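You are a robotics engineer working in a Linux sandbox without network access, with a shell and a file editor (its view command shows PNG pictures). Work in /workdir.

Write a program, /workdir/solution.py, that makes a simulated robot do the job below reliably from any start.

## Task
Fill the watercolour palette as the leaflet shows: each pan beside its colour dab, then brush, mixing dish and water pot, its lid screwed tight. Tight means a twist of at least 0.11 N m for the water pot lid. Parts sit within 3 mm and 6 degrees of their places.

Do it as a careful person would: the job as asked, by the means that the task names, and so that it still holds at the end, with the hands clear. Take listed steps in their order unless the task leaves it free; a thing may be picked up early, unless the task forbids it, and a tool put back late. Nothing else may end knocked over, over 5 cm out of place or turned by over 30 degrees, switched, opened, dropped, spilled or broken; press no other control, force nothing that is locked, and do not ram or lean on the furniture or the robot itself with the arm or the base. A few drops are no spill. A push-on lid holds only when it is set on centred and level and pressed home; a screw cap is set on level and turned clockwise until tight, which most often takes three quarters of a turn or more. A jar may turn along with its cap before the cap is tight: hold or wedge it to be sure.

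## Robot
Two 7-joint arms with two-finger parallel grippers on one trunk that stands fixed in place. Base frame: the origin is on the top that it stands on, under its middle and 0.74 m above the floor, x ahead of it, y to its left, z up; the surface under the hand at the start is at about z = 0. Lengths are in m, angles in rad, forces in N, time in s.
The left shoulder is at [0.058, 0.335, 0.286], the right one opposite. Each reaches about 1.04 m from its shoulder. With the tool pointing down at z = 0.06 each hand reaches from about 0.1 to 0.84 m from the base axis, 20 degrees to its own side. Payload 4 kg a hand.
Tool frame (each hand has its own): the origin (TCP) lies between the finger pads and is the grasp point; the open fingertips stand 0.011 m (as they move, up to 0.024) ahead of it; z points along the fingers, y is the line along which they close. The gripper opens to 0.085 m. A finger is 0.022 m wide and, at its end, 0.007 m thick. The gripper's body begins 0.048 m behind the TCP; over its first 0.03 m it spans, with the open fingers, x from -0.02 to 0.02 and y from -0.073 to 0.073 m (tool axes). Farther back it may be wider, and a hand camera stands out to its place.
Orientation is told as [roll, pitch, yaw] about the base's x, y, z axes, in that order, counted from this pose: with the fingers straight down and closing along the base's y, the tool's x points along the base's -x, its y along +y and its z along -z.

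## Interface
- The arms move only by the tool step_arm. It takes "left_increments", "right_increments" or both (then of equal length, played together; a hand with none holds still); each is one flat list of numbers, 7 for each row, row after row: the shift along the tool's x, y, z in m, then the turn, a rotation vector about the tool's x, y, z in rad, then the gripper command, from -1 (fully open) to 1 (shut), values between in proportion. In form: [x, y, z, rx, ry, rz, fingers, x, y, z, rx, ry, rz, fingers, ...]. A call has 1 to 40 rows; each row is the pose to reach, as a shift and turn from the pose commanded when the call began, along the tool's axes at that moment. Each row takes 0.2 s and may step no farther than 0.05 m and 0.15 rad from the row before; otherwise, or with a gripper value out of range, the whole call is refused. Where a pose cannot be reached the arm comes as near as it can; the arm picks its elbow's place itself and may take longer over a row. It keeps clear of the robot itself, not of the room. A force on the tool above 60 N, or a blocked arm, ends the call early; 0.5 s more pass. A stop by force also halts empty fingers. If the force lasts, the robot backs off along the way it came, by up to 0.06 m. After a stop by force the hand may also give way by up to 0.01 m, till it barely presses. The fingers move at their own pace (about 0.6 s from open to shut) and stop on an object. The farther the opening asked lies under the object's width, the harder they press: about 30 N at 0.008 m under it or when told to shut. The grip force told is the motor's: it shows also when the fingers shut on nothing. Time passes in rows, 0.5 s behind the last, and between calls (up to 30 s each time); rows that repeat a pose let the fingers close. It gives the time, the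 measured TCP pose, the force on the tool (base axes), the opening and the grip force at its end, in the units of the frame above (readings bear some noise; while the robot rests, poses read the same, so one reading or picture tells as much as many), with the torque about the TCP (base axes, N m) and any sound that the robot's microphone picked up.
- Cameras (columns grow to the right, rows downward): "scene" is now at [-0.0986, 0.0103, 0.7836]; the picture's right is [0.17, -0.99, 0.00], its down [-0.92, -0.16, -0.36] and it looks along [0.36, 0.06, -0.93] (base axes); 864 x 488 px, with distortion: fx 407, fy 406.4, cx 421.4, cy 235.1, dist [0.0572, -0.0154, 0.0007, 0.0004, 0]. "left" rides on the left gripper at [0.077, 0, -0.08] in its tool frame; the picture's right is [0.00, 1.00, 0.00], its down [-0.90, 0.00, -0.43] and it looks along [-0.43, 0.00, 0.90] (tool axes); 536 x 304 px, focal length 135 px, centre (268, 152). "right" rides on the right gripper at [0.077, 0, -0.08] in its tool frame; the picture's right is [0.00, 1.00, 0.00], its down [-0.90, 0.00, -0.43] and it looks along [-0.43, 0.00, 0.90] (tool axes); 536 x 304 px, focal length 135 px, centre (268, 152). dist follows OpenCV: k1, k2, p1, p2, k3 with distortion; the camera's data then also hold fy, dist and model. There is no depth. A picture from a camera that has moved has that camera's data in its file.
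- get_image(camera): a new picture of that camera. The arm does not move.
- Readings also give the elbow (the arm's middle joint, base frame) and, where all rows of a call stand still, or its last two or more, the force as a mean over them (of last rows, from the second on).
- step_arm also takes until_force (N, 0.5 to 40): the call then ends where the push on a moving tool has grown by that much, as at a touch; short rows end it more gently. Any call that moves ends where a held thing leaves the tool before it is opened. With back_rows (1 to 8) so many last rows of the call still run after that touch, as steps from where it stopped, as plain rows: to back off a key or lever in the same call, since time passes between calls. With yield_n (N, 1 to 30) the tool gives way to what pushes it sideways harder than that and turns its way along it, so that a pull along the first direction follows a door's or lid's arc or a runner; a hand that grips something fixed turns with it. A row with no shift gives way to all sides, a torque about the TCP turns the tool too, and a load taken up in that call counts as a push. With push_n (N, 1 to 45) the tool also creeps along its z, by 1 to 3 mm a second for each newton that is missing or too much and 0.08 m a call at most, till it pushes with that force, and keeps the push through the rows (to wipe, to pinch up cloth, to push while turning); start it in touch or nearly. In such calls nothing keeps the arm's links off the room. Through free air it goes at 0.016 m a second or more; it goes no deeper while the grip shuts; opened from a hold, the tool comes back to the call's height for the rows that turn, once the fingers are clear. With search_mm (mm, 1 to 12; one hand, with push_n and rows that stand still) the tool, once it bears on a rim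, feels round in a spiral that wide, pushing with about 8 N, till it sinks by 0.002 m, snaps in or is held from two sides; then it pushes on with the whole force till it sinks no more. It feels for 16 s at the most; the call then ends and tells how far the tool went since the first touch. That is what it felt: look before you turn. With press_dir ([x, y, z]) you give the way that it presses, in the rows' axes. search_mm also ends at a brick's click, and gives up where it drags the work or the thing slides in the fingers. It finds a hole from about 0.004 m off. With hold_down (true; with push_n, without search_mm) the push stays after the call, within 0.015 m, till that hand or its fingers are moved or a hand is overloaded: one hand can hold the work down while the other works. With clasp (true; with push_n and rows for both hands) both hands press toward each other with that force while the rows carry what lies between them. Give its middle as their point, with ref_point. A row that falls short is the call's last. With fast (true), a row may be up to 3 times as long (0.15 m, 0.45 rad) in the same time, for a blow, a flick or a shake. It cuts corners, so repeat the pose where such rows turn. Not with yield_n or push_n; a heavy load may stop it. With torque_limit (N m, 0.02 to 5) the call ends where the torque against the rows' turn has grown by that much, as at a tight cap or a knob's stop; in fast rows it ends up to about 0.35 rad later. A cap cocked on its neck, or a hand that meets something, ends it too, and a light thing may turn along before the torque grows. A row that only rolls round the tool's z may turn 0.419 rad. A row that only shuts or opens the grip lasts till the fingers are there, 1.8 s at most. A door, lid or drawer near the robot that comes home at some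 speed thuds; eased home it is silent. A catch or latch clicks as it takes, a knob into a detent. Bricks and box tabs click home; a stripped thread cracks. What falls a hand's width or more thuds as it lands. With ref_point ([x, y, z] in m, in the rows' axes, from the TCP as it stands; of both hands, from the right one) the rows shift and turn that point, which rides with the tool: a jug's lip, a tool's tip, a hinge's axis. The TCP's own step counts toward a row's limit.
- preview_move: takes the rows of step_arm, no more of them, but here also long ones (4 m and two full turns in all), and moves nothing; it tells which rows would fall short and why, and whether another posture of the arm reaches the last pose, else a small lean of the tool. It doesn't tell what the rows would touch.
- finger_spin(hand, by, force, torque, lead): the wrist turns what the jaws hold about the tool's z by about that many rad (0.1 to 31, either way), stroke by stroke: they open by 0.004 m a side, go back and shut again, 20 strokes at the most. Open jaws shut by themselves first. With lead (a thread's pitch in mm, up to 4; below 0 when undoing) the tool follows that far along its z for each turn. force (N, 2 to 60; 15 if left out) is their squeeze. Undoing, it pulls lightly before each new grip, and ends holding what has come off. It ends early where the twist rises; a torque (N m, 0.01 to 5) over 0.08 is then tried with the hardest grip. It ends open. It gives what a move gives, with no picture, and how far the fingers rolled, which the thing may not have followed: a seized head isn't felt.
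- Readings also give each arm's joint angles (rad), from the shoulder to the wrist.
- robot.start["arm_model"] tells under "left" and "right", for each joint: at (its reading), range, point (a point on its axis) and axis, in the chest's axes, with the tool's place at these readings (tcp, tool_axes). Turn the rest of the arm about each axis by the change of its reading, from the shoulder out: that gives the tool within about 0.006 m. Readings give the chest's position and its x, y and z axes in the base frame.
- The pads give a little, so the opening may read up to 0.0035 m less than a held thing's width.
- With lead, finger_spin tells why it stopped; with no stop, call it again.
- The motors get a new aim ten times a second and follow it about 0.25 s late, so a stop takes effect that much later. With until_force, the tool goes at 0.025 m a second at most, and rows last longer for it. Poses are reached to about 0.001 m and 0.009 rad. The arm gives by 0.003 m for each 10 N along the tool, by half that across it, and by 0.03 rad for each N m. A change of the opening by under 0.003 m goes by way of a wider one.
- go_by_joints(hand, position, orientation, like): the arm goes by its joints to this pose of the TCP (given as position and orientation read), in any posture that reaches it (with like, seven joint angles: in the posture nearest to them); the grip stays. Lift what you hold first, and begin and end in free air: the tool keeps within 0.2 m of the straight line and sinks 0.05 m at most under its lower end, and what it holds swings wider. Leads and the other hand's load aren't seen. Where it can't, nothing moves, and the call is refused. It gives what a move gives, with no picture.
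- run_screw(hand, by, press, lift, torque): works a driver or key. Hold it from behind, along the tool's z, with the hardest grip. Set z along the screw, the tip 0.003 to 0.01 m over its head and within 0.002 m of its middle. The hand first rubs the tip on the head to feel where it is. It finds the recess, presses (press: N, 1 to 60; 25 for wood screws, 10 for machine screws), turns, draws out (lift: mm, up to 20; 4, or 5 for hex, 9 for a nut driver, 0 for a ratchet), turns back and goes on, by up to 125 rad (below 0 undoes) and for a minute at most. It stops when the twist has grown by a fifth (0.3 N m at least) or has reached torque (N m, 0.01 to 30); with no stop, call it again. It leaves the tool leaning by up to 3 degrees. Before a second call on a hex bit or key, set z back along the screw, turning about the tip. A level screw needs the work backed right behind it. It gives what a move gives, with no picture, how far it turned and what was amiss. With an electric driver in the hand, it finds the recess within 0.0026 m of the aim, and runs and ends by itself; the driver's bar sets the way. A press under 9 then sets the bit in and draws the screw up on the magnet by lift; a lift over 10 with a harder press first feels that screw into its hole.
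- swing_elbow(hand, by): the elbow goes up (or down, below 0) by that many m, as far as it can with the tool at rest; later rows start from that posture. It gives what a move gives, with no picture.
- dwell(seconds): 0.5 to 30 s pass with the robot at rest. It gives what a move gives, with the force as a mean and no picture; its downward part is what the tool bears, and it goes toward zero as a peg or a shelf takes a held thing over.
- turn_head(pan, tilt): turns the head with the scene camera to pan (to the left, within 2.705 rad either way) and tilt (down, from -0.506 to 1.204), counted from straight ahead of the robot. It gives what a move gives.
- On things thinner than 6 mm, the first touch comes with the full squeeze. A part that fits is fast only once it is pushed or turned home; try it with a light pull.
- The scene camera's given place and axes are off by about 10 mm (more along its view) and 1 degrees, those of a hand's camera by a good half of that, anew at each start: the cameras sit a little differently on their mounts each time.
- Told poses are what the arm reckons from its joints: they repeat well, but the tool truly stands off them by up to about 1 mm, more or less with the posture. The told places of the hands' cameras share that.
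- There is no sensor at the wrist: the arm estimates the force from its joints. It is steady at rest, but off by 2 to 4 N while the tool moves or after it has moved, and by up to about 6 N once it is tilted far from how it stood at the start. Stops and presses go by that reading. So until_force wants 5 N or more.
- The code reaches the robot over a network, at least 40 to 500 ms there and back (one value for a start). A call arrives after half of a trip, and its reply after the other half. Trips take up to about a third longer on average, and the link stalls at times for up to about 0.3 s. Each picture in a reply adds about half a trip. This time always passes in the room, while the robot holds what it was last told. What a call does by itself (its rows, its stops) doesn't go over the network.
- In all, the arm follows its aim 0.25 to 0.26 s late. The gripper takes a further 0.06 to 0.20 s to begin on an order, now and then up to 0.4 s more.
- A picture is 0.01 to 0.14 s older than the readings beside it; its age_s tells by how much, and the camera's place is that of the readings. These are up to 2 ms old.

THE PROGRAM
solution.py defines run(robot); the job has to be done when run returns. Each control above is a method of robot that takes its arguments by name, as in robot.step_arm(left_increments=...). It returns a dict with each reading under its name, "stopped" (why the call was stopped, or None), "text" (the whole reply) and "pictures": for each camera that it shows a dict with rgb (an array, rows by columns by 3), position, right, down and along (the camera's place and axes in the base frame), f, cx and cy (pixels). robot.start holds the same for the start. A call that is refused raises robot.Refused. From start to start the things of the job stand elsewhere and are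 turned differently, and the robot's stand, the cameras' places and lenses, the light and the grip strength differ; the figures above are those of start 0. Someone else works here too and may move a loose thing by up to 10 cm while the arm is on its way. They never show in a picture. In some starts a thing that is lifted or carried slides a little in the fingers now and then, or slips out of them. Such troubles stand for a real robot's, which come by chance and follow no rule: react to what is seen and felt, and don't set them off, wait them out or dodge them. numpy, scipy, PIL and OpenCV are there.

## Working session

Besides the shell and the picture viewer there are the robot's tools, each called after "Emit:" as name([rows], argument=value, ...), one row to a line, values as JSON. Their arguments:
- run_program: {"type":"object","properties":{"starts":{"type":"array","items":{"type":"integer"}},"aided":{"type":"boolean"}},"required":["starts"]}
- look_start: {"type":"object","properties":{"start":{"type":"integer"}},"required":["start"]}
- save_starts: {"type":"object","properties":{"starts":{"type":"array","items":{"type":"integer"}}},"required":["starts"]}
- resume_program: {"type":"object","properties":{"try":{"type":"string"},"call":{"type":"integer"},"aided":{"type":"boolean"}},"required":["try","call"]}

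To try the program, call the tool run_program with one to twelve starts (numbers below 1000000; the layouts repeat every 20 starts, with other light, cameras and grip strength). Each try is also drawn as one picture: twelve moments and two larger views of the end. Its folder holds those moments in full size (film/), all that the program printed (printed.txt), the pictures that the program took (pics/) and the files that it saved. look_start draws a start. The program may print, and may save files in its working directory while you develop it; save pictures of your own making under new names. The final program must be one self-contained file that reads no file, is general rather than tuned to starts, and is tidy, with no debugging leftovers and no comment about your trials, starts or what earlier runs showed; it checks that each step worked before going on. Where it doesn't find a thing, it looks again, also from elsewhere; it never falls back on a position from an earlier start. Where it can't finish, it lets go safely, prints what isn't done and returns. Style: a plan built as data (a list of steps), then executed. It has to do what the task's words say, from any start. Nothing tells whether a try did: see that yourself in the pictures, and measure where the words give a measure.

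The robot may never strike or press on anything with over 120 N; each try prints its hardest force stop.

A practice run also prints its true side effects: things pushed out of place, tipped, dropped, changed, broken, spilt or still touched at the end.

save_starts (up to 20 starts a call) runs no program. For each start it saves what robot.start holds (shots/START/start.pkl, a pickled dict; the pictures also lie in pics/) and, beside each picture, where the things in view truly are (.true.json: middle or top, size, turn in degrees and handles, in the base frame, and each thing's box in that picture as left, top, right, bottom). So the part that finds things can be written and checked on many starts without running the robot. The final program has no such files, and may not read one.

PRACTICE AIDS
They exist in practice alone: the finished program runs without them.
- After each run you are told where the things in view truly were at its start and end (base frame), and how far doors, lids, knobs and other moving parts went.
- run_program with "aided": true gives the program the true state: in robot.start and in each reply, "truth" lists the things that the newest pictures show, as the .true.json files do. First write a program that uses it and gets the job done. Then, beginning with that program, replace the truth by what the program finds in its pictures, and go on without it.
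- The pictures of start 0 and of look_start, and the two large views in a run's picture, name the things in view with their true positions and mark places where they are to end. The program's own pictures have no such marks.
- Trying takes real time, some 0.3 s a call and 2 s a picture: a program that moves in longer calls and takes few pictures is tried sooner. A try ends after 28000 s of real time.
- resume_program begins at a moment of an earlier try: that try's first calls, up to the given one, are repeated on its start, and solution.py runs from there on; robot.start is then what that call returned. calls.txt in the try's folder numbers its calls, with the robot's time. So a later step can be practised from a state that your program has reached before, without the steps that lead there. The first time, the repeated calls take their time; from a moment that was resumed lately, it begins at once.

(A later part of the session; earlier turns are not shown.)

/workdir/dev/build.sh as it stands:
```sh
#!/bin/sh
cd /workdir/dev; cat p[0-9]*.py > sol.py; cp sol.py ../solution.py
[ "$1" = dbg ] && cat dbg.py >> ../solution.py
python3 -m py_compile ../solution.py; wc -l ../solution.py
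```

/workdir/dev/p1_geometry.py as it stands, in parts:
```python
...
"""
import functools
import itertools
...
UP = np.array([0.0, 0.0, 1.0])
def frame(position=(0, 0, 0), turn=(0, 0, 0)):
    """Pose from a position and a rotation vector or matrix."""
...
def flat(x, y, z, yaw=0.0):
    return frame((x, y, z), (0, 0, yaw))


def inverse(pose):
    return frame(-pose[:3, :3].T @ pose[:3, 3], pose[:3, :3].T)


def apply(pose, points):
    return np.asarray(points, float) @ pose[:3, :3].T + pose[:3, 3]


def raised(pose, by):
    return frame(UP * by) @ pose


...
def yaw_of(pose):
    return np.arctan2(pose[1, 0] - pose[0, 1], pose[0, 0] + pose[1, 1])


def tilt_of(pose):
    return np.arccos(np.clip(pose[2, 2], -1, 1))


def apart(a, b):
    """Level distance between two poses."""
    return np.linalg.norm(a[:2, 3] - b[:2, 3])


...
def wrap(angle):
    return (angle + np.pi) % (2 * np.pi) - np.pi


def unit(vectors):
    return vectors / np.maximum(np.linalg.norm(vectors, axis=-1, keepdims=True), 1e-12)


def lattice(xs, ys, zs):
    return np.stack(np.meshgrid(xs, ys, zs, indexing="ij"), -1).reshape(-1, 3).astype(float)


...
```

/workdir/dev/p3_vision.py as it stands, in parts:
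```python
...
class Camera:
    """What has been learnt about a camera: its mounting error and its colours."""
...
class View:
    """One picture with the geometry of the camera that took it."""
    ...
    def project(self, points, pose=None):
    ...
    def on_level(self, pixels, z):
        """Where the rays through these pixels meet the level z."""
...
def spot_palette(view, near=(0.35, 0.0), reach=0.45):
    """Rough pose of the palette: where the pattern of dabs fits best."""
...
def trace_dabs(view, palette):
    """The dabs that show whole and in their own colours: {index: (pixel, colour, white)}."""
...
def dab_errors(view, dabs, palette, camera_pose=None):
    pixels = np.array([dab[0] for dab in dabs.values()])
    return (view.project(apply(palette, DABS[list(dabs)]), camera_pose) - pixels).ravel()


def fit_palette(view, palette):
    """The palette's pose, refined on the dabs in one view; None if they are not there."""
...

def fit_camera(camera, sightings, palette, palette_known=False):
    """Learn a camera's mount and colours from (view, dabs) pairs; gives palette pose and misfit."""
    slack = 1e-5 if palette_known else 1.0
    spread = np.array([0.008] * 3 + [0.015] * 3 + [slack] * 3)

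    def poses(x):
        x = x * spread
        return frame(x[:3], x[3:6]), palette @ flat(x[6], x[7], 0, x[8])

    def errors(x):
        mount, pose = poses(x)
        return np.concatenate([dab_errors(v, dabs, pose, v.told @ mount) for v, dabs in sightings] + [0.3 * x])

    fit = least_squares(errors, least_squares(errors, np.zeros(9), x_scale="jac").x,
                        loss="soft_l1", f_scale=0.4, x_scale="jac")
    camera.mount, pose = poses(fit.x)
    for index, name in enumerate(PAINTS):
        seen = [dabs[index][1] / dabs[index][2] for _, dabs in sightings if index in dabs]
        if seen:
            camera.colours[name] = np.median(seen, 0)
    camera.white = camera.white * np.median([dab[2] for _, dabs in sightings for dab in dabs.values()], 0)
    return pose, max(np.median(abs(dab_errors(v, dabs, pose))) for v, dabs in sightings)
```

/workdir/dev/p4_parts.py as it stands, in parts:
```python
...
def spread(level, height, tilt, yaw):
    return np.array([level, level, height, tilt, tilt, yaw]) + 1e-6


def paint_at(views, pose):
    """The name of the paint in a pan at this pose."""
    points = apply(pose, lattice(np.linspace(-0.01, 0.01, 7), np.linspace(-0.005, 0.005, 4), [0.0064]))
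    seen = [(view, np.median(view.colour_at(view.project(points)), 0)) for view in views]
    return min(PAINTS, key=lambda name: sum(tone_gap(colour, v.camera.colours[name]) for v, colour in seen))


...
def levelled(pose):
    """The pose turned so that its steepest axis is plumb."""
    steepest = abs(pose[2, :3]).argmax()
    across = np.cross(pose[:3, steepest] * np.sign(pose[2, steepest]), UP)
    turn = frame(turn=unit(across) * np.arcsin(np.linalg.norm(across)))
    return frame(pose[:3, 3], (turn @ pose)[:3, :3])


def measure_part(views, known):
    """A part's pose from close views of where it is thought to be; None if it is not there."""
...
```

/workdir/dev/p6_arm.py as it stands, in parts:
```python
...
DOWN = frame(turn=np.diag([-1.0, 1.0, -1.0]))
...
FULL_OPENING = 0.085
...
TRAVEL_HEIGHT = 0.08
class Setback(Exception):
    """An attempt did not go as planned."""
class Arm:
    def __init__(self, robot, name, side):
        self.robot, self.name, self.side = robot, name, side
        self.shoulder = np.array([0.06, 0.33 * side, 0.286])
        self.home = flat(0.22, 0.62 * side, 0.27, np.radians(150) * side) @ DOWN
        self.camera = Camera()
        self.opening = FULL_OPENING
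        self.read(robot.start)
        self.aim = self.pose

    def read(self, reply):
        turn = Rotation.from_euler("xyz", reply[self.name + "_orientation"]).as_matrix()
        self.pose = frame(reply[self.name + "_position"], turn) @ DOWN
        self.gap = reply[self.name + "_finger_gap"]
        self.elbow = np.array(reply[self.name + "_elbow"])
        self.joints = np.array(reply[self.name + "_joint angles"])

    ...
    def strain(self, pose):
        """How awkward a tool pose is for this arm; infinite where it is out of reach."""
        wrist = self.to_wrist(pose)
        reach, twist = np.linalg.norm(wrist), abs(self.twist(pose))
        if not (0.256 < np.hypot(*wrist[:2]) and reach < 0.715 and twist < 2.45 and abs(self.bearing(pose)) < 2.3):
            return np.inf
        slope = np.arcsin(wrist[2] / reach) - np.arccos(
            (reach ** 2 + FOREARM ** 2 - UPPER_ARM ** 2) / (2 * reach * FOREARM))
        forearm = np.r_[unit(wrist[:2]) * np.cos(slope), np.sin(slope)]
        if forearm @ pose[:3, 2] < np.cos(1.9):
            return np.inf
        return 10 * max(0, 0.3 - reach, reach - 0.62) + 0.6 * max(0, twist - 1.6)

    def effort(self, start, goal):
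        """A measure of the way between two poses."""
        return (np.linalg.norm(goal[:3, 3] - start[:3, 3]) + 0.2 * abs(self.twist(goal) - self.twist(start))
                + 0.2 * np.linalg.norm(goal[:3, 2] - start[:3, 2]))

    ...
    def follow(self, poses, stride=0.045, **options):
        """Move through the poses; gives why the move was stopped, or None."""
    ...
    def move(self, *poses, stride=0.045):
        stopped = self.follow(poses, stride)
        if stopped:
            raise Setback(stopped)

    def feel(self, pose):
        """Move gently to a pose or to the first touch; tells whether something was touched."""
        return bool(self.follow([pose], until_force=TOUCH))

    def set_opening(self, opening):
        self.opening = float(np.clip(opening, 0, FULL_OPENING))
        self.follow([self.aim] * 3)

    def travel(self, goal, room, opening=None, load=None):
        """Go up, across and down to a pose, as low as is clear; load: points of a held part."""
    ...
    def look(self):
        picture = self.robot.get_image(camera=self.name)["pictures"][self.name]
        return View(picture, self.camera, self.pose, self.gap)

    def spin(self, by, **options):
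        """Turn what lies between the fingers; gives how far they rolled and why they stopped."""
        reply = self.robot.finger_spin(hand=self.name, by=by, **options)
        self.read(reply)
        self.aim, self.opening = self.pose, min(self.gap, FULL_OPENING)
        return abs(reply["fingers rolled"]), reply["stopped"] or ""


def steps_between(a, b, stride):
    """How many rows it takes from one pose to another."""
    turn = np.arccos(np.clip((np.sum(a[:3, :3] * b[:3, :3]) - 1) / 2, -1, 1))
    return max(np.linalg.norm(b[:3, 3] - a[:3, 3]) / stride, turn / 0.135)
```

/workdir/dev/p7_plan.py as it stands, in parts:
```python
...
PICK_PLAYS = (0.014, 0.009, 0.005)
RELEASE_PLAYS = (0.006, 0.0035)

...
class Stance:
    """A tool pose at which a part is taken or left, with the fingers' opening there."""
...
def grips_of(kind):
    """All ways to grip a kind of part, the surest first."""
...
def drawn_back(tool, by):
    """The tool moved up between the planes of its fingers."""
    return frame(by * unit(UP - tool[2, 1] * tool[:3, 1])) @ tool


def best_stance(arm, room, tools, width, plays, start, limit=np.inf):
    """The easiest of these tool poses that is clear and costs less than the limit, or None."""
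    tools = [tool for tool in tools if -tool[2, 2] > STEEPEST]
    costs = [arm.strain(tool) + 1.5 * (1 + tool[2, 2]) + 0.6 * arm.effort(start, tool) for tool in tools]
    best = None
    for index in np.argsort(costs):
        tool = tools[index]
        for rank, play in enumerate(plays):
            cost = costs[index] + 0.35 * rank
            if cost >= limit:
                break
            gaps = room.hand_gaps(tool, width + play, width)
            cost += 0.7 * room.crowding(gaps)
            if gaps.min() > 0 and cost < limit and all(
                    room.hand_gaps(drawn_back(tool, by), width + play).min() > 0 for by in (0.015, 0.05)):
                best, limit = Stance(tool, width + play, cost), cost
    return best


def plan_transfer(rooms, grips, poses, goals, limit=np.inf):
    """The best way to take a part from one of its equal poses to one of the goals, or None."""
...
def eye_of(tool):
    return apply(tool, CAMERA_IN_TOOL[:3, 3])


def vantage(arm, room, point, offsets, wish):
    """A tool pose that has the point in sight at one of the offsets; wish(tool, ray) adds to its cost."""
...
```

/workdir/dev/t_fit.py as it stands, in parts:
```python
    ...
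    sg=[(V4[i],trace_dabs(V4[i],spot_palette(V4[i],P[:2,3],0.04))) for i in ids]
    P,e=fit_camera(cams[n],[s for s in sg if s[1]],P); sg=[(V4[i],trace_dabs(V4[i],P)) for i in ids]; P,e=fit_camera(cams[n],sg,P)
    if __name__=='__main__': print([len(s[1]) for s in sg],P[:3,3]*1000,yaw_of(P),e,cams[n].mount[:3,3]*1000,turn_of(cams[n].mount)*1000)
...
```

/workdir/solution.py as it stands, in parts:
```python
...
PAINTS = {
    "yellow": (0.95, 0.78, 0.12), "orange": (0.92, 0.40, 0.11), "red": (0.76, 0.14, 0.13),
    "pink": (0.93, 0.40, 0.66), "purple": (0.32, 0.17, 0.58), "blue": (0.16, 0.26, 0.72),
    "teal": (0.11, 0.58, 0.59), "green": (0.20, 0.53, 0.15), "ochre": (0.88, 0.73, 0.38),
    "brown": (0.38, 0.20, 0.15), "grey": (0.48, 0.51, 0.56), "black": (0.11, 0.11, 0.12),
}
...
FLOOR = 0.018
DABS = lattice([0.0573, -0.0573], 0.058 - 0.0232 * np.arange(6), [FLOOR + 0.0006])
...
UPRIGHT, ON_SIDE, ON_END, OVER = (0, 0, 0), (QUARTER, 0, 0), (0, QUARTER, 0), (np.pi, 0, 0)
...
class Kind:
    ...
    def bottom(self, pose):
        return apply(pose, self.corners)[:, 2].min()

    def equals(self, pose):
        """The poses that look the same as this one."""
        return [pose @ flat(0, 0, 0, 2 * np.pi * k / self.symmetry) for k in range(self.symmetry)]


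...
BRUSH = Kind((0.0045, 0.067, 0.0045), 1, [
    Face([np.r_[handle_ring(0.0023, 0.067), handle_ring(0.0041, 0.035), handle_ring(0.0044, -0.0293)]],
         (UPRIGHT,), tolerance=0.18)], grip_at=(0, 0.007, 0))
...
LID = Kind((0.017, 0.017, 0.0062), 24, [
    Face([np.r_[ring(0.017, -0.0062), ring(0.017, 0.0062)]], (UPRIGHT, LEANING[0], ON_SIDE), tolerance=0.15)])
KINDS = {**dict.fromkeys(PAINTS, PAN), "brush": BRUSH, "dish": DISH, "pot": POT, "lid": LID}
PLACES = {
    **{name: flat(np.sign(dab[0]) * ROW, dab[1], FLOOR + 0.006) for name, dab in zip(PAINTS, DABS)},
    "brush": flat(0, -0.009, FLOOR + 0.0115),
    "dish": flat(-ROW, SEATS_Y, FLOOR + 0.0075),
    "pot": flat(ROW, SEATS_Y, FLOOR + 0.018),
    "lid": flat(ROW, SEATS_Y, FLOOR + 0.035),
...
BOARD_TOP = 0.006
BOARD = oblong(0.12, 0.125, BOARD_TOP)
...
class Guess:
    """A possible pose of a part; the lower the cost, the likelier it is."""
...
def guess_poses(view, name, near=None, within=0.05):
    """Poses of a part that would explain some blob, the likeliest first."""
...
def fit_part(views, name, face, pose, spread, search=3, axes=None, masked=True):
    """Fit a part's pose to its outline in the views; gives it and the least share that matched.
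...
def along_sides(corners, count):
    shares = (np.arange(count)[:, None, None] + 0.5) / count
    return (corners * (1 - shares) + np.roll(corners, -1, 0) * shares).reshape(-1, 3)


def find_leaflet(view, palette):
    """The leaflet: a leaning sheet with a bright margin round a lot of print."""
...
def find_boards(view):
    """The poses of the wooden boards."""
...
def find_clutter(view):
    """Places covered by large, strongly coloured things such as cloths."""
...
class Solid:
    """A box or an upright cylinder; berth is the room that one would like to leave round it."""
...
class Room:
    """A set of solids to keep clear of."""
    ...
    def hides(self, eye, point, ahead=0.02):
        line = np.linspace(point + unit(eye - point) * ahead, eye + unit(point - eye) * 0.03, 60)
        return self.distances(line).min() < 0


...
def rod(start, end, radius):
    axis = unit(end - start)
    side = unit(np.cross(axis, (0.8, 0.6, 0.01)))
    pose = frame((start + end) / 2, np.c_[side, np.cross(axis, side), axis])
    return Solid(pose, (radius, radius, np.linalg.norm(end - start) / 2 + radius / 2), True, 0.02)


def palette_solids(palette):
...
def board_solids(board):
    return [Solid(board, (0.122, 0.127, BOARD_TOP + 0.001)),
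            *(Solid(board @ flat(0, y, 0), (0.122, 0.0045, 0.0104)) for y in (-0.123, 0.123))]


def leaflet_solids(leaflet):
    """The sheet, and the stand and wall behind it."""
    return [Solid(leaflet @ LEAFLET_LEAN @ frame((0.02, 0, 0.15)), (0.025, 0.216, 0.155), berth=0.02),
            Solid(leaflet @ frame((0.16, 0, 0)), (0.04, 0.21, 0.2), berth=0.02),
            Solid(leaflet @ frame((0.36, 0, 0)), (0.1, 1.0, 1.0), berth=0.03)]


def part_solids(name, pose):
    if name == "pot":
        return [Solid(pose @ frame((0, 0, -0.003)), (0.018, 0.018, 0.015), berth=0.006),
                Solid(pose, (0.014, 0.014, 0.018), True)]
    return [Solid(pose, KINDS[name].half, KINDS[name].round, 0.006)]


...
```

View /workdir/pics/a.png

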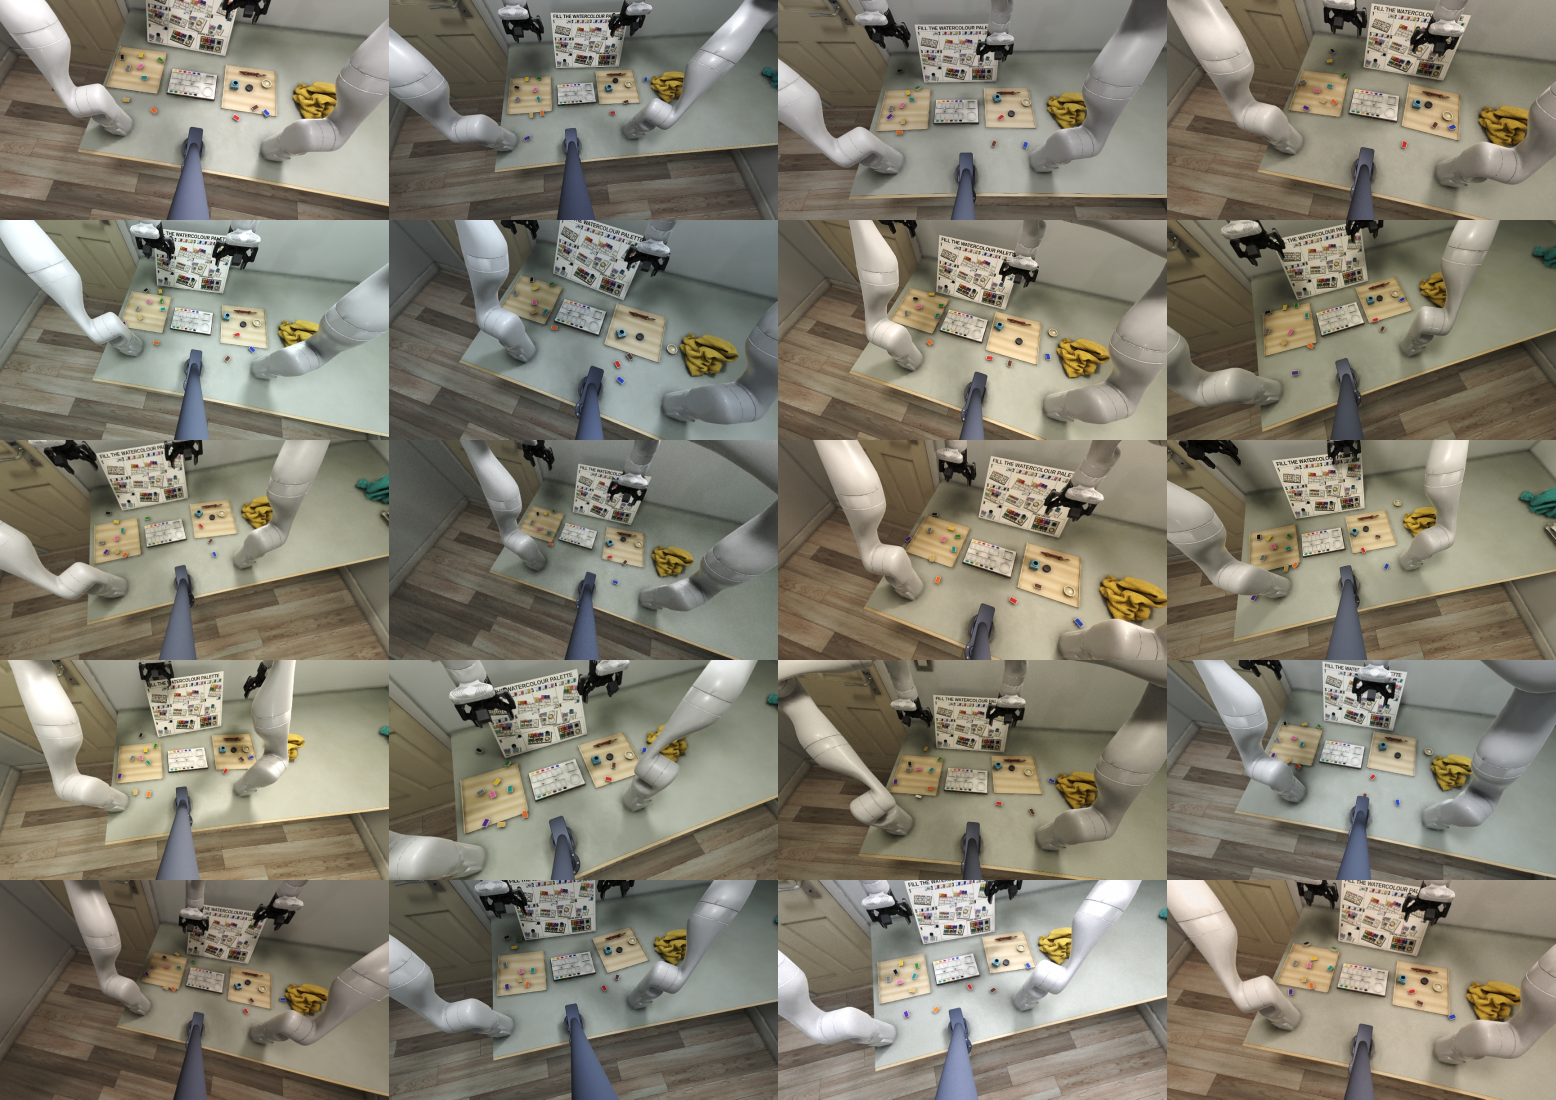

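```bash
cd /workdir/dev && sed -n 151,154p ../runs/005_start0/printed.txt | cut -c380-700
sed -i 's/^RELEASE_PLAYS = (0.006, 0.0035)/RELEASE_PLAYS = (0.006, 0.0035)\nLOOK_OPENING = 0.05\n\n# Places in the tool'"'"'s frame that its camera sees past the fingers.\nIN_SIGHT = np.array([(0.02, 0, 0), (0.11, 0, 0), (0.05, 0.07, 0), (0.05, -0.07, 0), (0.09, 0.06, 0), (0.09, -0.06, 0)])\nCLOSE = np.concatenate([IN_SIGHT + UP * z for z in (0.06, 0.08, 0.11, 0.16)])\nFAR = np.concatenate([IN_SIGHT + UP * z for z in (0.14, 0.2)])/' p7_plan.py
cat > p8_bench.py <<'EOF'
# ---------------------------------------------------------------- keeping track of things

POST = [Solid(frame(), (0.064, 0.064, 0.03), True, 0.02),
        Solid(frame((0.005, 0, 0)), (0.07, 0.03, 0.1), berth=0.02),
        rod(np.zeros(3), np.array([-0.1, 0, 0.75]), 0.04)]
TABLE = Solid(frame((0, 0, -0.5)), (2, 2, 0.501))
LOOKOUTS = np.r_[lattice([0.08], [0.47, 0.2, -0.2, -0.47], [0]), lattice([0.27, 0.5], [0.4, -0.2, -0.5], [0]),
                 lattice([0.2, 0.42], [0.1], [0])]


class Bench:
    """What is known about the things on the table, and the ways to find out more."""

    def __init__(self, robot):
        self.robot = robot
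        self.arms = [Arm(robot, "left", 1), Arm(robot, "right", -1)]
        self.arm = self.arms[0]
        self.head = Camera()
        self.palette = None
        self.boards, self.fixtures = [], []
        self.loose, self.placed = {}, set()
        self.refuted = []

    def place_of(self, name):
        return self.palette @ PLACES[name]

    def poses(self):
        return {**{name: guess.pose for name, guess in self.loose.items()},
                **{name: self.place_of(name) for name in self.placed}}

    def room(self, arm=None, without=None, more=()):
        """Everything that an arm has to keep clear of."""
        solids = [TABLE, *POST, *self.fixtures, *more]
        solids += [] if self.palette is None else palette_solids(self.palette)
        solids += [s for board in self.boards for s in board_solids(board)]
        solids += [s for other in self.arms for s in other.solids(other is not arm)]
        solids += [s for name, pose in self.poses().items() if name != without for s in part_solids(name, pose)]
        return Room(solids)

    def park(self, *arms):
        for arm in arms:
            if steps_between(arm.aim, arm.home, 0.02) > 1:
                arm.travel(arm.home, self.room(arm), LOOK_OPENING)

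    def use(self, arm):
        self.park(*(other for other in self.arms if other is not arm))
        self.arm = arm

    def nearest_arm(self, point):
        def cost(arm):
            distance = np.linalg.norm(point[:2] - arm.shoulder[:2])
            return max(0, 0.3 - distance, 3 * (distance - 0.52)) + 0.1 * (arm is not self.arm)

        return min(self.arms, key=cost)

    def look_from(self, tool, opening=LOOK_OPENING):
        self.arm.travel(tool, self.room(self.arm), opening)
        return self.arm.look()

    def look_at(self, point, offsets, wish=lambda tool, ray: 0):
        return self.look_from(vantage(self.arm, self.room(self.arm), point, offsets, wish))

    def overview(self, pan=0.0, tilt=1.15):
        self.park(*self.arms)
        self.robot.turn_head(pan=pan, tilt=tilt)
        return View(self.robot.get_image(camera="scene")["pictures"]["scene"], self.head)

    def survey(self):
        """Find the palette, calibrate all cameras on it and list what lies around it."""
        view = self.sight_palette()
        fit_camera(self.head, [(view, trace_dabs(view, self.palette))], self.palette, True)
        self.note_fixtures(view)
        for arm in reversed(self.arms):
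            self.calibrate(arm)
        view = self.overview()
        rough = spot_palette(view, self.palette[:2, 3], 0.03)
        if rough is not None and apart(rough, self.palette) < 0.025:
            fit_camera(self.head, [(view, trace_dabs(view, rough))], self.palette, True)
        self.head.colours = self.arm.camera.colours
        self.note_fixtures(view)
        self.take_stock(view, 8)

    def sight_palette(self):
        for pan in (0.0, 0.5, -0.5):
            view = self.overview(pan)
            palette = spot_palette(view)
            if palette is not None and len(trace_dabs(view, palette)) >= 3:
                self.palette = palette
                return view
        raise Setback("the palette is not to be seen")

    def note_fixtures(self, view):
        leaflet = find_leaflet(view, self.palette)
        self.boards = find_boards(view)
        self.fixtures = [Solid(frame(point), (0.025, 0.025, 0.03), True, 0.01) for point in find_clutter(view)]
        self.fixtures += [] if leaflet is None else leaflet_solids(leaflet)

    def calibrate(self, arm):
        """Learn a hand camera's mount from views of the dabs with the hand turned all ways."""
        self.use(arm)
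        sightings = []
        twists = arm.side * np.array([-2.0, -1.0, 0.0, 1.0, 2.0, 1.5, 0.5, -0.5, -1.5])
        for twist, spot in zip(twists, itertools.cycle((0, 2, 1, 3, 0))):
            view = self.look_at(apply(self.palette, UP * FLOOR), CLOSE[spot::len(IN_SIGHT)][1:],
                                lambda tool, ray: 3 * abs(arm.twist(tool) - twist))
            rough = spot_palette(view, self.palette[:2, 3], 0.12)
            dabs = {} if rough is None else trace_dabs(view, rough)
            if len(dabs) >= 7:
                sightings.append((view, dabs))
                self.palette = rough
            if len(sightings) >= 5:
                views = [view for view, _ in sightings[-5:]]
                arm.camera.mount, self.palette, misfit = fit_mount(sightings[-5:], self.palette)
                if misfit < 0.5:
                    sightings = [(view, trace_dabs(view, self.palette)) for view in views]
                    self.palette = fit_camera(arm.camera, sightings, self.palette)
                    return
        raise Setback(f"the {arm.name} camera's views of the palette do not agree")

    def track_palette(self, view):
        """Update the palette's pose from a view; tells whether it was seen."""
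        palette = fit_palette(view, self.palette)
        if palette is None:
            rough = spot_palette(view, self.palette[:2, 3], 0.13)
            palette = None if rough is None else fit_palette(view, rough)
        if palette is not None:
            self.palette = palette
        return palette is not None

    def credible(self, view, room, guess):
        point = apply(guess.pose, guess.face.outlines[0].mean(0))
        on_dab = np.linalg.norm(view.on_level(view.project(point), FLOOR) - apply(self.palette, DABS), axis=1).min()
        return not (room.hides(view.pose[:3, 3], point, 0.03)
                    or (on_dab < 0.006 and guess.cost > 3)
                    or any(name == guess.name and apart(pose, guess.pose) < 0.015 for name, pose in self.refuted))

    def take_stock(self, view, limit):
        """Note the likely places of the parts that are unaccounted for."""
        room, guesses = self.room(self.arm if view.camera is not self.head else None), []
        for name in [name for name in KINDS if name not in self.poses()]:
            for guess in [g for g in guess_poses(view, name) if g.cost < limit and self.credible(view, room, g)][:4]:
                pose, matched = fit_part([view], name, guess.face, guess.pose, spread(0.003, 0.001, 0.03, 0.2), 2)
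                cost = guess.cost + 5 * (1 - matched) + 3 * bool(guess.face.colour)
                guesses.append(Guess(name, guess.face, pose, cost))
        for guess in sorted(guesses, key=lambda g: g.cost):
            taken = any(apart(guess.pose, pose) < 0.017 for pose in self.poses().values())
            if guess.name not in self.loose and guess.cost + 5 * taken < limit:
                self.loose[guess.name] = guess

    def search(self, name):
        """Look for a part, with the head and then with the hands."""
        def views():
            yield self.overview()
            for point in LOOKOUTS:
                self.use(self.nearest_arm(point))
                with contextlib.suppress(Setback):
                    yield self.look_at(point, FAR)

        seen = []
        for view in views():
            seen.append(view)
            self.take_stock(view, 8)
            if name in self.loose:
                return
        for limit, view in itertools.product((10, 12), seen):
            self.take_stock(view, limit)
            if name in self.loose:
                return
        self.refuted.clear()
        raise Setback("it is not to be seen")

    def measure(self, name, stance=None, first=False):
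        """Measure a loose part in two close views, the first or the last from a given stance."""
        known, arm = self.loose[name], self.arm
        point = known.pose[:3, 3]

        def wish(tool, ray, other=None):
            front = known.pose[:3, 2] @ ray
            cost = 10 * max(0, 0.5 - front) * known.face.one_sided
            if other is not None:
                cost += arm.effort(tool, other) + 30 * max(0, ray @ unit(eye_of(other) - point) - 0.86)
            return cost

        stance = stance or Stance(vantage(arm, self.room(arm), point, CLOSE, wish), LOOK_OPENING, 0)
        looks = [lambda: self.look_at(point, CLOSE, functools.partial(wish, other=stance.tool)),
                 lambda: self.look_from(stance.tool, stance.opening)]
        views = [look() for look in (looks[::-1] if first else looks)]
        if apart(known.pose, self.palette) < 0.16:
            self.track_palette(max(views, key=lambda view: len(trace_dabs(view, self.palette))))
        self.revise(views, known)
        self.note_neighbours(views, name, point)
        if name not in self.loose:
            self.refuted.append((name, known.pose))
            self.take_stock(views[-1], 6.5)
            raise Setback("it is not where it was thought to be")

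    def revise(self, views, known):
        """Put what close views show in the place of a guess."""
        found = measure_part(views, known)
        if self.loose.get(known.name) is known:
            del self.loose[known.name]
        if found and found.name in PAINTS and not found.face.colour:
            found.name = paint_at(views, found.pose)
        if found and found.name not in self.placed:
            self.loose[found.name] = found

    def note_neighbours(self, views, name, point):
        for other in KINDS.keys() - self.placed - {name}:
            known = self.loose.get(other)
            if known and np.linalg.norm(known.pose[:3, 3] - point) < 0.07:
                self.revise(views, known)
                if any(g.cost < 6 for view in views for g in guess_poses(view, other, known.pose[:3, 3], 0.02)):
                    self.loose.setdefault(other, known)
            else:
                for guess in [g for g in guess_poses(views[-1], other, point, 0.07)[:1] if g.cost < 2.5]:
                    self.revise(views, guess)

    def free_spots(self, name, near):
        """Level, free spots in easy reach, the handiest first."""
        radius = np.hypot(*KINDS[name].half[:2]) + 0.01
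        spots = lattice(np.arange(0.14, 0.46, 0.015), np.arange(-0.36, 0.36, 0.015), [0])
        for board in self.boards:
            spots[(abs(apply(inverse(board), spots)) < BOARD[0] - (radius, radius, 0)).all(1), 2] = BOARD_TOP
        room = self.room(self.arm, name)
        distances = room.distances(spots + UP * 0.004)
        distances[0] = 1
        distances[np.ix_(room.half[:, 2] < BOARD_TOP + 0.002, spots[:, 2] > 0)] = 1
        spots, space = spots[distances.min(0) > radius], distances.min(0)[distances.min(0) > radius]
        place = self.place_of(name)[:3, 3]
        shoulder = min((arm.shoulder[:2] for arm in self.arms), key=lambda s: abs(np.linalg.norm(place[:2] - s) - 0.43))
        costs = (np.linalg.norm(spots - near, axis=1) - 8 * np.minimum(space, radius + 0.025)
                 + 5 * np.maximum(abs(np.linalg.norm(spots[:, :2] - shoulder, axis=1) - 0.43) - 0.13, 0))
        chosen = []
        for spot in spots[np.argsort(costs)]:
            if all(np.linalg.norm(spot - other) > 0.08 for other in chosen):
                chosen.append(spot)
        return chosen


EOF
cat > p9_job.py <<'EOF'
# ---------------------------------------------------------------- the job

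HOVER = 0.045
SQUEEZE = 0.007
LID_PITCH = 0.0022
LID_TRAVEL = 0.0033
LID_TORQUE = 0.25
ATTEMPTS = 12

# The middle pan of each three goes in first: the brush's cradles leave room to grip it only by its sides.
PLAN = [
    ("survey",),
    *(("put", name) for name in ("orange", "yellow", "red", "purple", "pink", "blue",
                                 "green", "teal", "ochre", "grey", "brown", "black")),
    ("inspect", *PAINTS),
    ("put", "brush"),
    ("put", "dish"),
    ("put", "pot"),
    ("put", "lid"),
    ("inspect", *KINDS),
    ("withdraw",),
]


@dataclass(eq=False)
class Load:
    """A part in the fingers, with its pose in the tool's frame."""
    name: str
    face: Face
    pose: np.ndarray
    width: float


class Job(Bench):
    """The steps of the plan."""

    def __init__(self, robot):
        super().__init__(robot)
        self.load = None

    def put(self, name):
        """Bring a part to its place, by way of a free spot where no single grip will do."""
        for _ in range(4):
            if name not in self.placed:
                self.transfer(name)
        if name not in self.placed:
            raise Setback("it does not sit in its place")

    def inspect(self, *names):
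        """Look the parts over from two sides, and put back any that is out of its place."""
        self.use(self.nearest_arm(self.palette[:3, 3]))
        point = np.mean([self.place_of(name)[:3, 3] for name in names], 0)
        views = [self.look_at(point, CLOSE[len(IN_SIGHT):], lambda tool, ray: -4 * side * ray[1]) for side in (1, -1)]
        if not self.track_palette(views[-1]):
            self.sight_palette()
            raise Setback("the palette has moved")
        for name in names:
            if name in self.placed:
                found = measure_part(views, self.expected(name))
                if not (found and self.sits(found)):
                    self.placed.remove(name)
                    self.loose[name] = found or self.expected(name)
        for name in names:
            self.put(name)

    def withdraw(self):
        self.park(*self.arms)

    def recover(self):
        """Get the hand free and empty after a setback."""
        arm = self.arm
        if arm.aim[2, 3] < TRAVEL_HEIGHT:
            arm.follow([drawn_back(arm.aim, 0.035)])
        if self.load and self.holding():
            self.set_aside()
        self.load = None

    def expected(self, name):
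        return Guess(name, KINDS[name].faces[0], self.place_of(name), 0)

    def sits(self, found):
        """Whether a measured part is in its place."""
        kind = KINDS[found.name]
        off = inverse(self.place_of(found.name)) @ found.pose
        turn = 0 if kind.round else abs(wrap(yaw_of(off) * kind.symmetry)) / kind.symmetry
        return np.hypot(*off[:2, 3]) < 0.0025 and off[2, 3] < 0.002 and turn < 0.1 and tilt_of(off) < 0.1

    def plan(self, name):
        """The best transfer of a loose part: to its place, or else to a free spot."""
        kind, pose = KINDS[name], self.loose[name].pose
        level = kind is not BRUSH and abs(pose[2, :3]).max() > 0.999
        support = [Solid(flat(*pose[:2, 3], 0), (0.05, 0.05, kind.bottom(pose) + 0.0007))] * int(level)
        rooms = {arm: self.room(arm, name, support * (kind.bottom(pose) < 0.009)) for arm in self.arms}
        grips, poses, direct = grips_of(kind), kind.equals(pose), None
        if tilt_of(pose) < 0.55:
            fitting = [g for g in grips if kind is not LID or np.allclose(g.tool[:2, 2:], 0)]
            direct = plan_transfer(rooms, fitting, poses, kind.equals(self.place_of(name)))
        if direct:
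            direct.final = True
            if direct.grip.cost < 1.9:
                return direct
        rests = [frame()] + [frame(turn=np.multiply(ON_SIDE, way)) for way in (-1, 1)] * int(tilt_of(pose) > 2.2)
        for spot in self.free_spots(name, pose[:3, 3])[:5]:
            transfer = plan_transfer(rooms, grips, poses, resting(kind, spot, rests))
            if transfer:
                return direct if direct and apart(pose, flat(*spot)) < 0.05 else transfer
        if not direct:
            raise Setback("there is no room to grip it")
        return direct

    def transfer(self, name):
        if name not in self.loose:
            self.search(name)
        transfer = self.approach(name)
        if transfer is None:
            return
        self.grasp(name, transfer)
        if not transfer.final:
            self.set_down(transfer.place)
        elif self.insert(transfer.place):
            self.measure(name, Stance(self.arm.aim, LOOK_OPENING, 0), first=True)
            self.accept(name)
        else:
            self.set_aside()

    def accept(self, name):
        if self.sits(self.loose[name]):
            del self.loose[name]
            self.placed.add(name)
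        return name in self.placed

    def approach(self, name):
        """Measure a part and stand over it; gives the transfer to make, or None if it is in place."""
        known = self.loose[name]
        if tilt_of(known.pose) > 0.55 or apart(known.pose, self.place_of(name)) < 0.02:
            self.use(self.nearest_arm(known.pose[:3, 3]))
            self.measure(name, first=True)
            if self.accept(name):
                return None
        transfer = self.plan(name)
        for _ in range(2):
            hover = drawn_back(transfer.pick.tool, HOVER)
            if tilt_of(self.loose[name].pose) > 0.55:
                break
            self.use(transfer.arm)
            self.measure(name, Stance(hover, transfer.pick.opening + 0.008, 0))
            transfer = self.plan(name)
            if transfer.arm is self.arm and self.arm.effort(hover, transfer.pick.tool) < 0.2:
                break
        return transfer

    def holding(self):
        return -0.004 < self.arm.gap - self.load.width < 0.003

    def grasp(self, name, transfer):
        arm, pick = transfer.arm, transfer.pick
        self.use(arm)
        arm.travel(drawn_back(pick.tool, 0.025), self.room(arm, name), pick.opening)
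        if arm.feel(pick.tool) and steps_between(arm.pose, pick.tool, 0.002) > 1:
            arm.spoilt.append(pick.tool)
            raise Setback("the fingers met something on the way down")
        arm.set_opening(transfer.grip.width - SQUEEZE)
        known = self.loose[name]
        self.load = Load(name, known.face, inverse(arm.pose) @ pick.tool @ inverse(transfer.grip.tool),
                         transfer.grip.width)
        if not self.holding():
            self.load = None
            arm.spoilt.append(pick.tool)
            arm.set_opening(pick.opening)
            raise Setback("the fingers did not close on it")
        del self.loose[name]
        self.refuted.clear()
        arm.move(drawn_back(arm.aim, 0.025), stride=0.02)

    def carry(self, tool):
        corners = apply(self.load.pose, KINDS[self.load.name].corners)
        self.arm.travel(tool, self.room(self.arm), load=np.r_[corners, along_sides(corners, 3)])
        if not self.holding():
            raise Setback("it slipped out of the fingers")

    def release(self, opening, pose):
        """Let go of the load, which is then taken to lie at the given pose."""
        self.arm.set_opening(opening)
        self.loose[self.load.name] = Guess(self.load.name, self.load.face, pose, 0)
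        self.load = None
        self.arm.move(drawn_back(self.arm.aim, HOVER), stride=0.02)

    def set_down(self, place):
        arm, load = self.arm, self.load
        self.carry(raised(place.tool, 0.02))
        arm.feel(raised(place.tool, -0.009))
        if tilt_of(arm.pose @ load.pose) < 0.55:
            load.face = KINDS[load.name].faces[0]
        self.release(place.opening + 0.004, arm.pose @ load.pose)

    def set_aside(self):
        """Put the load on the handiest free spot, to be gripped anew."""
        arm, load = self.arm, self.load
        rests = [frame(), frame(turn=levelled(arm.aim @ load.pose)[:3, :3])]
        for rest, spot in itertools.product(rests, self.free_spots(load.name, arm.aim[:3, 3])):
            tools = [goal @ inverse(load.pose) for goal in resting(KINDS[load.name], spot, [rest])]
            place = best_stance(arm, self.room(arm), [raised(tool, 0.003) for tool in tools],
                                load.width, RELEASE_PLAYS, arm.aim)
            if place:
                return self.set_down(place)
        return self.set_down(Stance(raised(arm.aim, 0.03 - arm.aim[2, 3]), load.width + RELEASE_PLAYS[0], 0))

    def insert(self, place):
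        """Set the load in its place; gives False, still holding it, if it needs a new grip."""
        arm, load = self.arm, self.load
        seat = inverse(self.palette) @ place.tool @ load.pose
        seat = min(KINDS[load.name].equals(PLACES[load.name]), key=lambda pose: steps_between(pose, seat, 1))
        planned = load.pose
        for _ in range(3):
            self.carry(raised(self.palette @ seat @ inverse(load.pose), 0.025))
            view = arm.look()
            if not self.track_palette(view):
                self.set_aside()
                self.sight_palette()
                raise Setback("the palette has moved")
            load.pose = measure_load(view, load)
            if load.pose is None or steps_between(load.pose, planned, 0.0025) > 1:
                load.pose = planned if load.pose is None else load.pose
                return False
            tool = self.palette @ seat @ inverse(load.pose)
            if apart(tool, arm.pose) < 0.006:
                break
        if load.name == "lid":
            tool = raised(tool, LID_TRAVEL)
        if not self.lower(tool):
            return False
        if load.name == "lid":
            self.screw()
        self.release(max(place.opening, arm.opening), self.palette @ seat)
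        return True

    def lower(self, tool):
        """Lower the load by touch, feeling to the sides if it rests on a rim; tells whether it got down."""
        arm = self.arm
        for shift in ((0, 0), (0.0015, 0), (-0.0015, 0), (0, 0.0015), (0, -0.0015), (0.003, 0), (-0.003, 0)):
            aim = frame(apply(flat(0, 0, 0, yaw_of(tool @ DOWN)), (*shift, 0))) @ tool
            if arm.feel(raised(aim, 0.011)):
                break
            arm.feel(raised(aim, -0.002))
            if not self.holding():
                raise Setback("it slipped out of the fingers")
            if arm.pose[2, 3] - tool[2, 3] < 0.0017:
                return True
            arm.move(raised(arm.aim, 0.006))
        arm.move(raised(arm.aim, 0.02))
        return False

    def screw(self):
        """Turn the lid until it is tight, and have the fingers open."""
        arm, rolled = self.arm, 0
        for _ in range(3):
            turned, why = arm.spin(12, force=15, torque=LID_TORQUE, lead=1000 * LID_PITCH)
            rolled += turned
            if "torque asked" in why:
                return
        raise Setback("the lid does not come tight")


def resting(kind, spot, rests):
    """Poses of a part that lies on a spot, turned all ways."""
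    return [flat(*spot, yaw) @ raised(rest, -kind.bottom(rest))
            for rest in rests for yaw in np.radians(range(0, 360, 30))]


def measure_load(view, load):
    """The pose of a held part in the tool's frame; None if it is not as it was gripped."""
    pose, matched = fit_part([view], load.name, load.face, view.tool @ load.pose,
                             np.array([0.003, 0.0004, 0.0006, 0.02, 0.04, 0.02]), 4, view.tool[:3, :3], masked=False)
    return inverse(view.tool) @ pose if matched > 0.35 else None


def run(robot):
    job = Job(robot)
    troubles = (Setback, robot.Refused)
    for index, (action, *things) in enumerate(PLAN):
        for _ in range(ATTEMPTS):
            try:
                getattr(job, action)(*things)
                break
            except troubles as trouble:
                print(f"{action} {' '.join(things)}: {trouble}")
                with contextlib.suppress(*troubles):
                    job.recover()
        else:
            with contextlib.suppress(*troubles):
                job.withdraw()
            print("Not done:", "; ".join(" ".join(step) for step in PLAN[index:]))
            return
    print("The palette is filled and the lid is tight.")
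EOF
python3 - <<'EOF'
s=open('p1_geometry.py').read()
s=s.replace("import functools","import contextlib\nimport functools"); open('p1_geometry.py','w').write(s)
s=open('p3_vision.py').read()
i=s.index('def fit_camera')
s=s[:i]+'''def fit_mount(sightings, palette, palette_known=False):
    """A camera's mount and the palette's pose from (view, dabs) pairs, and the worst view's misfit."""
    slack = 1e-5 if palette_known else 1.0
    scale = np.array([0.008] * 3 + [0.015] * 3 + [slack] * 3)

    def poses(x):
        x = x * scale
        return frame(x[:3], x[3:6]), palette @ flat(x[6], x[7], 0, x[8])

    def errors(x):
        mount, pose = poses(x)
        return np.concatenate([dab_errors(v, dabs, pose, v.told @ mount) for v, dabs in sightings] + [0.3 * x])

    fit = least_squares(errors, least_squares(errors, np.zeros(9), x_scale="jac").x,
                        loss="soft_l1", f_scale=0.4, x_scale="jac")
    mount, pose = poses(fit.x)
    return mount, pose, max(np.median(abs(dab_errors(v, dabs, pose, v.told @ mount))) for v, dabs in sightings)


def fit_camera(camera, sightings, palette, palette_known=False):
    """Learn a camera's mount and colours from (view, dabs) pairs; gives the palette's pose."""
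    camera.mount, pose, _ = fit_mount(sightings, palette, palette_known)
    for index, name in enumerate(PAINTS):
        seen = [dabs[index][1] / dabs[index][2] for _, dabs in sightings if index in dabs]
        if seen:
            camera.colours[name] = np.median(seen, 0)
    camera.white = camera.white * np.median([dab[2] for _, dabs in sightings for dab in dabs.values()], 0)
    return pose


'''
open('p3_vision.py','w').write(s)
s=open('p6_arm.py').read()
s=s.replace("        self.opening = FULL_OPENING\n        self.read","        self.opening = FULL_OPENING\n        self.spoilt = []\n        self.read")
open('p6_arm.py','w').write(s)
s=open('p7_plan.py').read()
s=s.replace('''    costs = [arm.strain(tool) + 1.5 * (1 + tool[2, 2]) + 0.6 * arm.effort(start, tool) for tool in tools]''','''    costs = [arm.strain(tool) + 1.5 * (1 + tool[2, 2]) + 0.6 * arm.effort(start, tool) for tool in tools]''')
open('p7_plan.py','w').write(s)
s=open('p6_arm.py').read()
s=s.replace('''        return 10 * max(0, 0.3 - reach, reach - 0.62) + 0.6 * max(0, twist - 1.6)''','''        failures = sum(steps_between(pose, other, 0.015) < 1.5 for other in self.spoilt)
        return 10 * max(0, 0.3 - reach, reach - 0.62) + 0.6 * max(0, twist - 1.6) + 0.7 * failures''')
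open('p6_arm.py','w').write(s)
s=open('t_fit.py').read()
s=s.replace("P,e=fit_camera","e=0;P=fit_camera"); open('t_fit.py','w').write(s)
EOF
./build.sh
cat > t_hand.py <<'EOF'
from t_fit import *; from viz import overlay
print([(i,s[5] if len(s)>5 else '') for i,s in enumerate(S5)][:3])
print(len(S5[0]))
EOF
python3 t_hand.py | cut -c1-600; grep -n "snap\|def \|job(" ../runs/005_start0/solution.py | cut -c1-260 | tail -22; grep -E "^ +[0-9]+ (pre|grip|over|after|spun)" ../runs/005_start0/printed.txt
```

```text
, 'fingers rolled: 9.006', 'strokes: 4'] None ['stopped', 'text', 't', 'chest position', 'chest axes', 'head pan, tilt', 'fingers rolled', 'strokes', 'truth', 'pictures']

', 'fingers rolled: 0.209', 'strokes: 2', 'stopped: the twist at the wrist rose to the torque asked for'] the twist at the wrist rose to the torque asked for ['stopped', 'text', 't', 'chest position', 'chest axes', 'head pan, tilt', 'fingers rolled', 'strokes', 'truth', 'pictures']

1642 ../solution.py
[(0, [{'name': 'paint pan', 'centre': [0.43, 0.336, 0.012], 'size': [0.019, 0.03, 0.013], 'yaw': -93.0, 'tilt': 0, 'foot_top_z': [0.006, 0.019]}, {'name': 'paint pan', 'centre': [0.147, 0.206, 0.006], 'size': [0.019, 0.03, 0.013], 'yaw': -37.0, 'tilt': 0, 'foot_top_z': [0.0, 0.013]}, {'name': 'paint pan', 'centre': [0.173, -0.171, 0.006], 'size': [0.019, 0.03, 0.013], 'yaw': -28.0, 'tilt': 0, 'foot_top_z': [0.0, 0.013]}, {'name': 'paint pan', 'centre': [0.363, 0.323, 0.012], 'size': [0.019, 0.03, 0.013], 'yaw': -126.0, 'tilt': 0, 'foot_top_z': [0.006, 0.019]}, {'name': 'paint pan', 'centre': [
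7
4:def ori(roll=0,pitch=0,yaw=0): return Rot.from_euler('xyz',[roll,pitch,yaw]).as_matrix()@R0
6:    def __init__(s,robot,name):
8:    def read(s,d):
10:    def move(s,p=None,R=None,g=None,step=0.04,hold=0,**kw):
24:def view_pose(pt,yaw,pitch,dist,ang=0.15):
27:def G(w): return float(np.clip(1-2*w/0.085,-1,1))
28:def tip(g): return 0.011+np.sqrt(.057**2-(g/2-.0055)**2)-.04336
29:def run(robot):
32:    def snap(a,tag):
36:    def W(u,v): return np.array([.30979+u/1000-0.0055*v/1000,.08696+v/1000+.0055*u/1000])
37:    def pp(a,xy,z0,yaw,w,lift,to,zt,yaw2,op=0.012):
39:        a.move([*xy,z0+0.06],hold=1); snap(a,'pre')
43:        a.move(g=G(w-0.006),hold=3); snap(a,'grip')
46:        a.move([*to,z+0.018],hold=1); snap(a,'over')
49:        a.move([*to,z+0.035]); a.move(g=-1,hold=2); return snap(a,'after')
67:    a.move([*xy,0.1],g=G(0.05)); z=0.006+0.003+tip(.034); a.move([*xy,z],until_force=8); a.move(g=G(0.028),hold=3); snap(a,'grip')
68:    a.move([*xy,0.1]); a.move([*to,0.1]); a.move([*to,0.09]); snap(a,'over')
69:    a.move([*to,0.06],until_force=6); snap(a,'on')
71:        o=robot.finger_spin(hand='right',by=9,force=15,torque=0.15,lead=3); print([l for l in o['text'].split('\n') if not l.startswith(('left','chest','head'))],o['stopped'],[k for k in o if 'left' not in k and 'right' not in k]); a.read(o); a.cp=a.p.copy(
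73:    a.move([*to,0.12],g=G(0.05)); a.move(g=-1,hold=2); snap(a,'after')
75:    a.move([0.565,-0.02,0.14],hold=1); snap(a,'leaflet')
76:    a.move([0.56,-0.015,0.135],hold=1); snap(a,'leaflet')
   0 pre paint pan [0.418, 0.233, 0.012] -33.0 0
   1 grip paint pan [0.418, 0.234, 0.013] -33.0 0
   2 over paint pan [0.277, 0.121, 0.043] 90.0 0
   3 after paint pan [0.278, 0.121, 0.024] 90.0 0
   4 pre paint pan [0.43, 0.336, 0.012] -93.0 0
   5 grip paint pan [0.427, 0.336, 0.013] -93.0 0
   6 over paint pan [0.339, 0.145, 0.043] -89.0 0
   7 after paint pan [0.34, 0.144, 0.024] -90.0 0
   8 pre paint pan [0.344, 0.38, 0.012] 81.0 0
   9 grip paint pan [0.343, 0.38, 0.013] 81.0 1
   10 over paint pan [0.277, 0.053, 0.043] 90.0 1
   11 after paint pan [0.279, 0.052, 0.024] 90.0 0
   12 pre paint pan [0.401, 0.426, 0.012] -72.0 0
   13 grip paint pan [0.399, 0.426, 0.013] -72.0 1
   14 over paint pan [0.278, 0.028, 0.043] -89.0 1
   15 after paint pan [0.28, 0.029, 0.024] -90.0 0
   16 pre pocket brush [0.413, -0.235, 0.018] -90.0 9
   17 grip pocket brush [0.413, -0.235, 0.018] -90.0 9
   18 over pocket brush [0.31, 0.078, 0.047] -90.0 9
   19 after pocket brush [0.31, 0.079, 0.03] -90.0 9
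   20 pre mixing dish [0.367, -0.301, 0.014] -81.0 0
   21 grip mixing dish [0.367, -0.3, 0.014] -81.0 0
   22 over mixing dish [0.28, -0.026, 0.044] -81.0 0
   23 after mixing dish [0.279, -0.027, 0.026] -81.0 0
   24 pre square water pot [0.334, -0.15, 0.024] -90.0 0
   25 grip square water pot [0.333, -0.15, 0.024] -90.0 0
   26 over square water pot [0.343, -0.027, 0.053] 180.0 1
   27 after square water pot [0.343, -0.027, 0.036] 180.0 0
   28 grip paint parts board [0.331, -0.225, 0.01] -90.0 0
   29 over water pot lid [0.342, -0.026, 0.07] -90.0 0
   31 spun square water pot [0.342, -0.027, 0.036] 178.0 0
   32 spun square water pot [0.342, -0.027, 0.036] -178.0 0
   33 after water pot lid [0.342, -0.027, 0.053] 93.0 0
```

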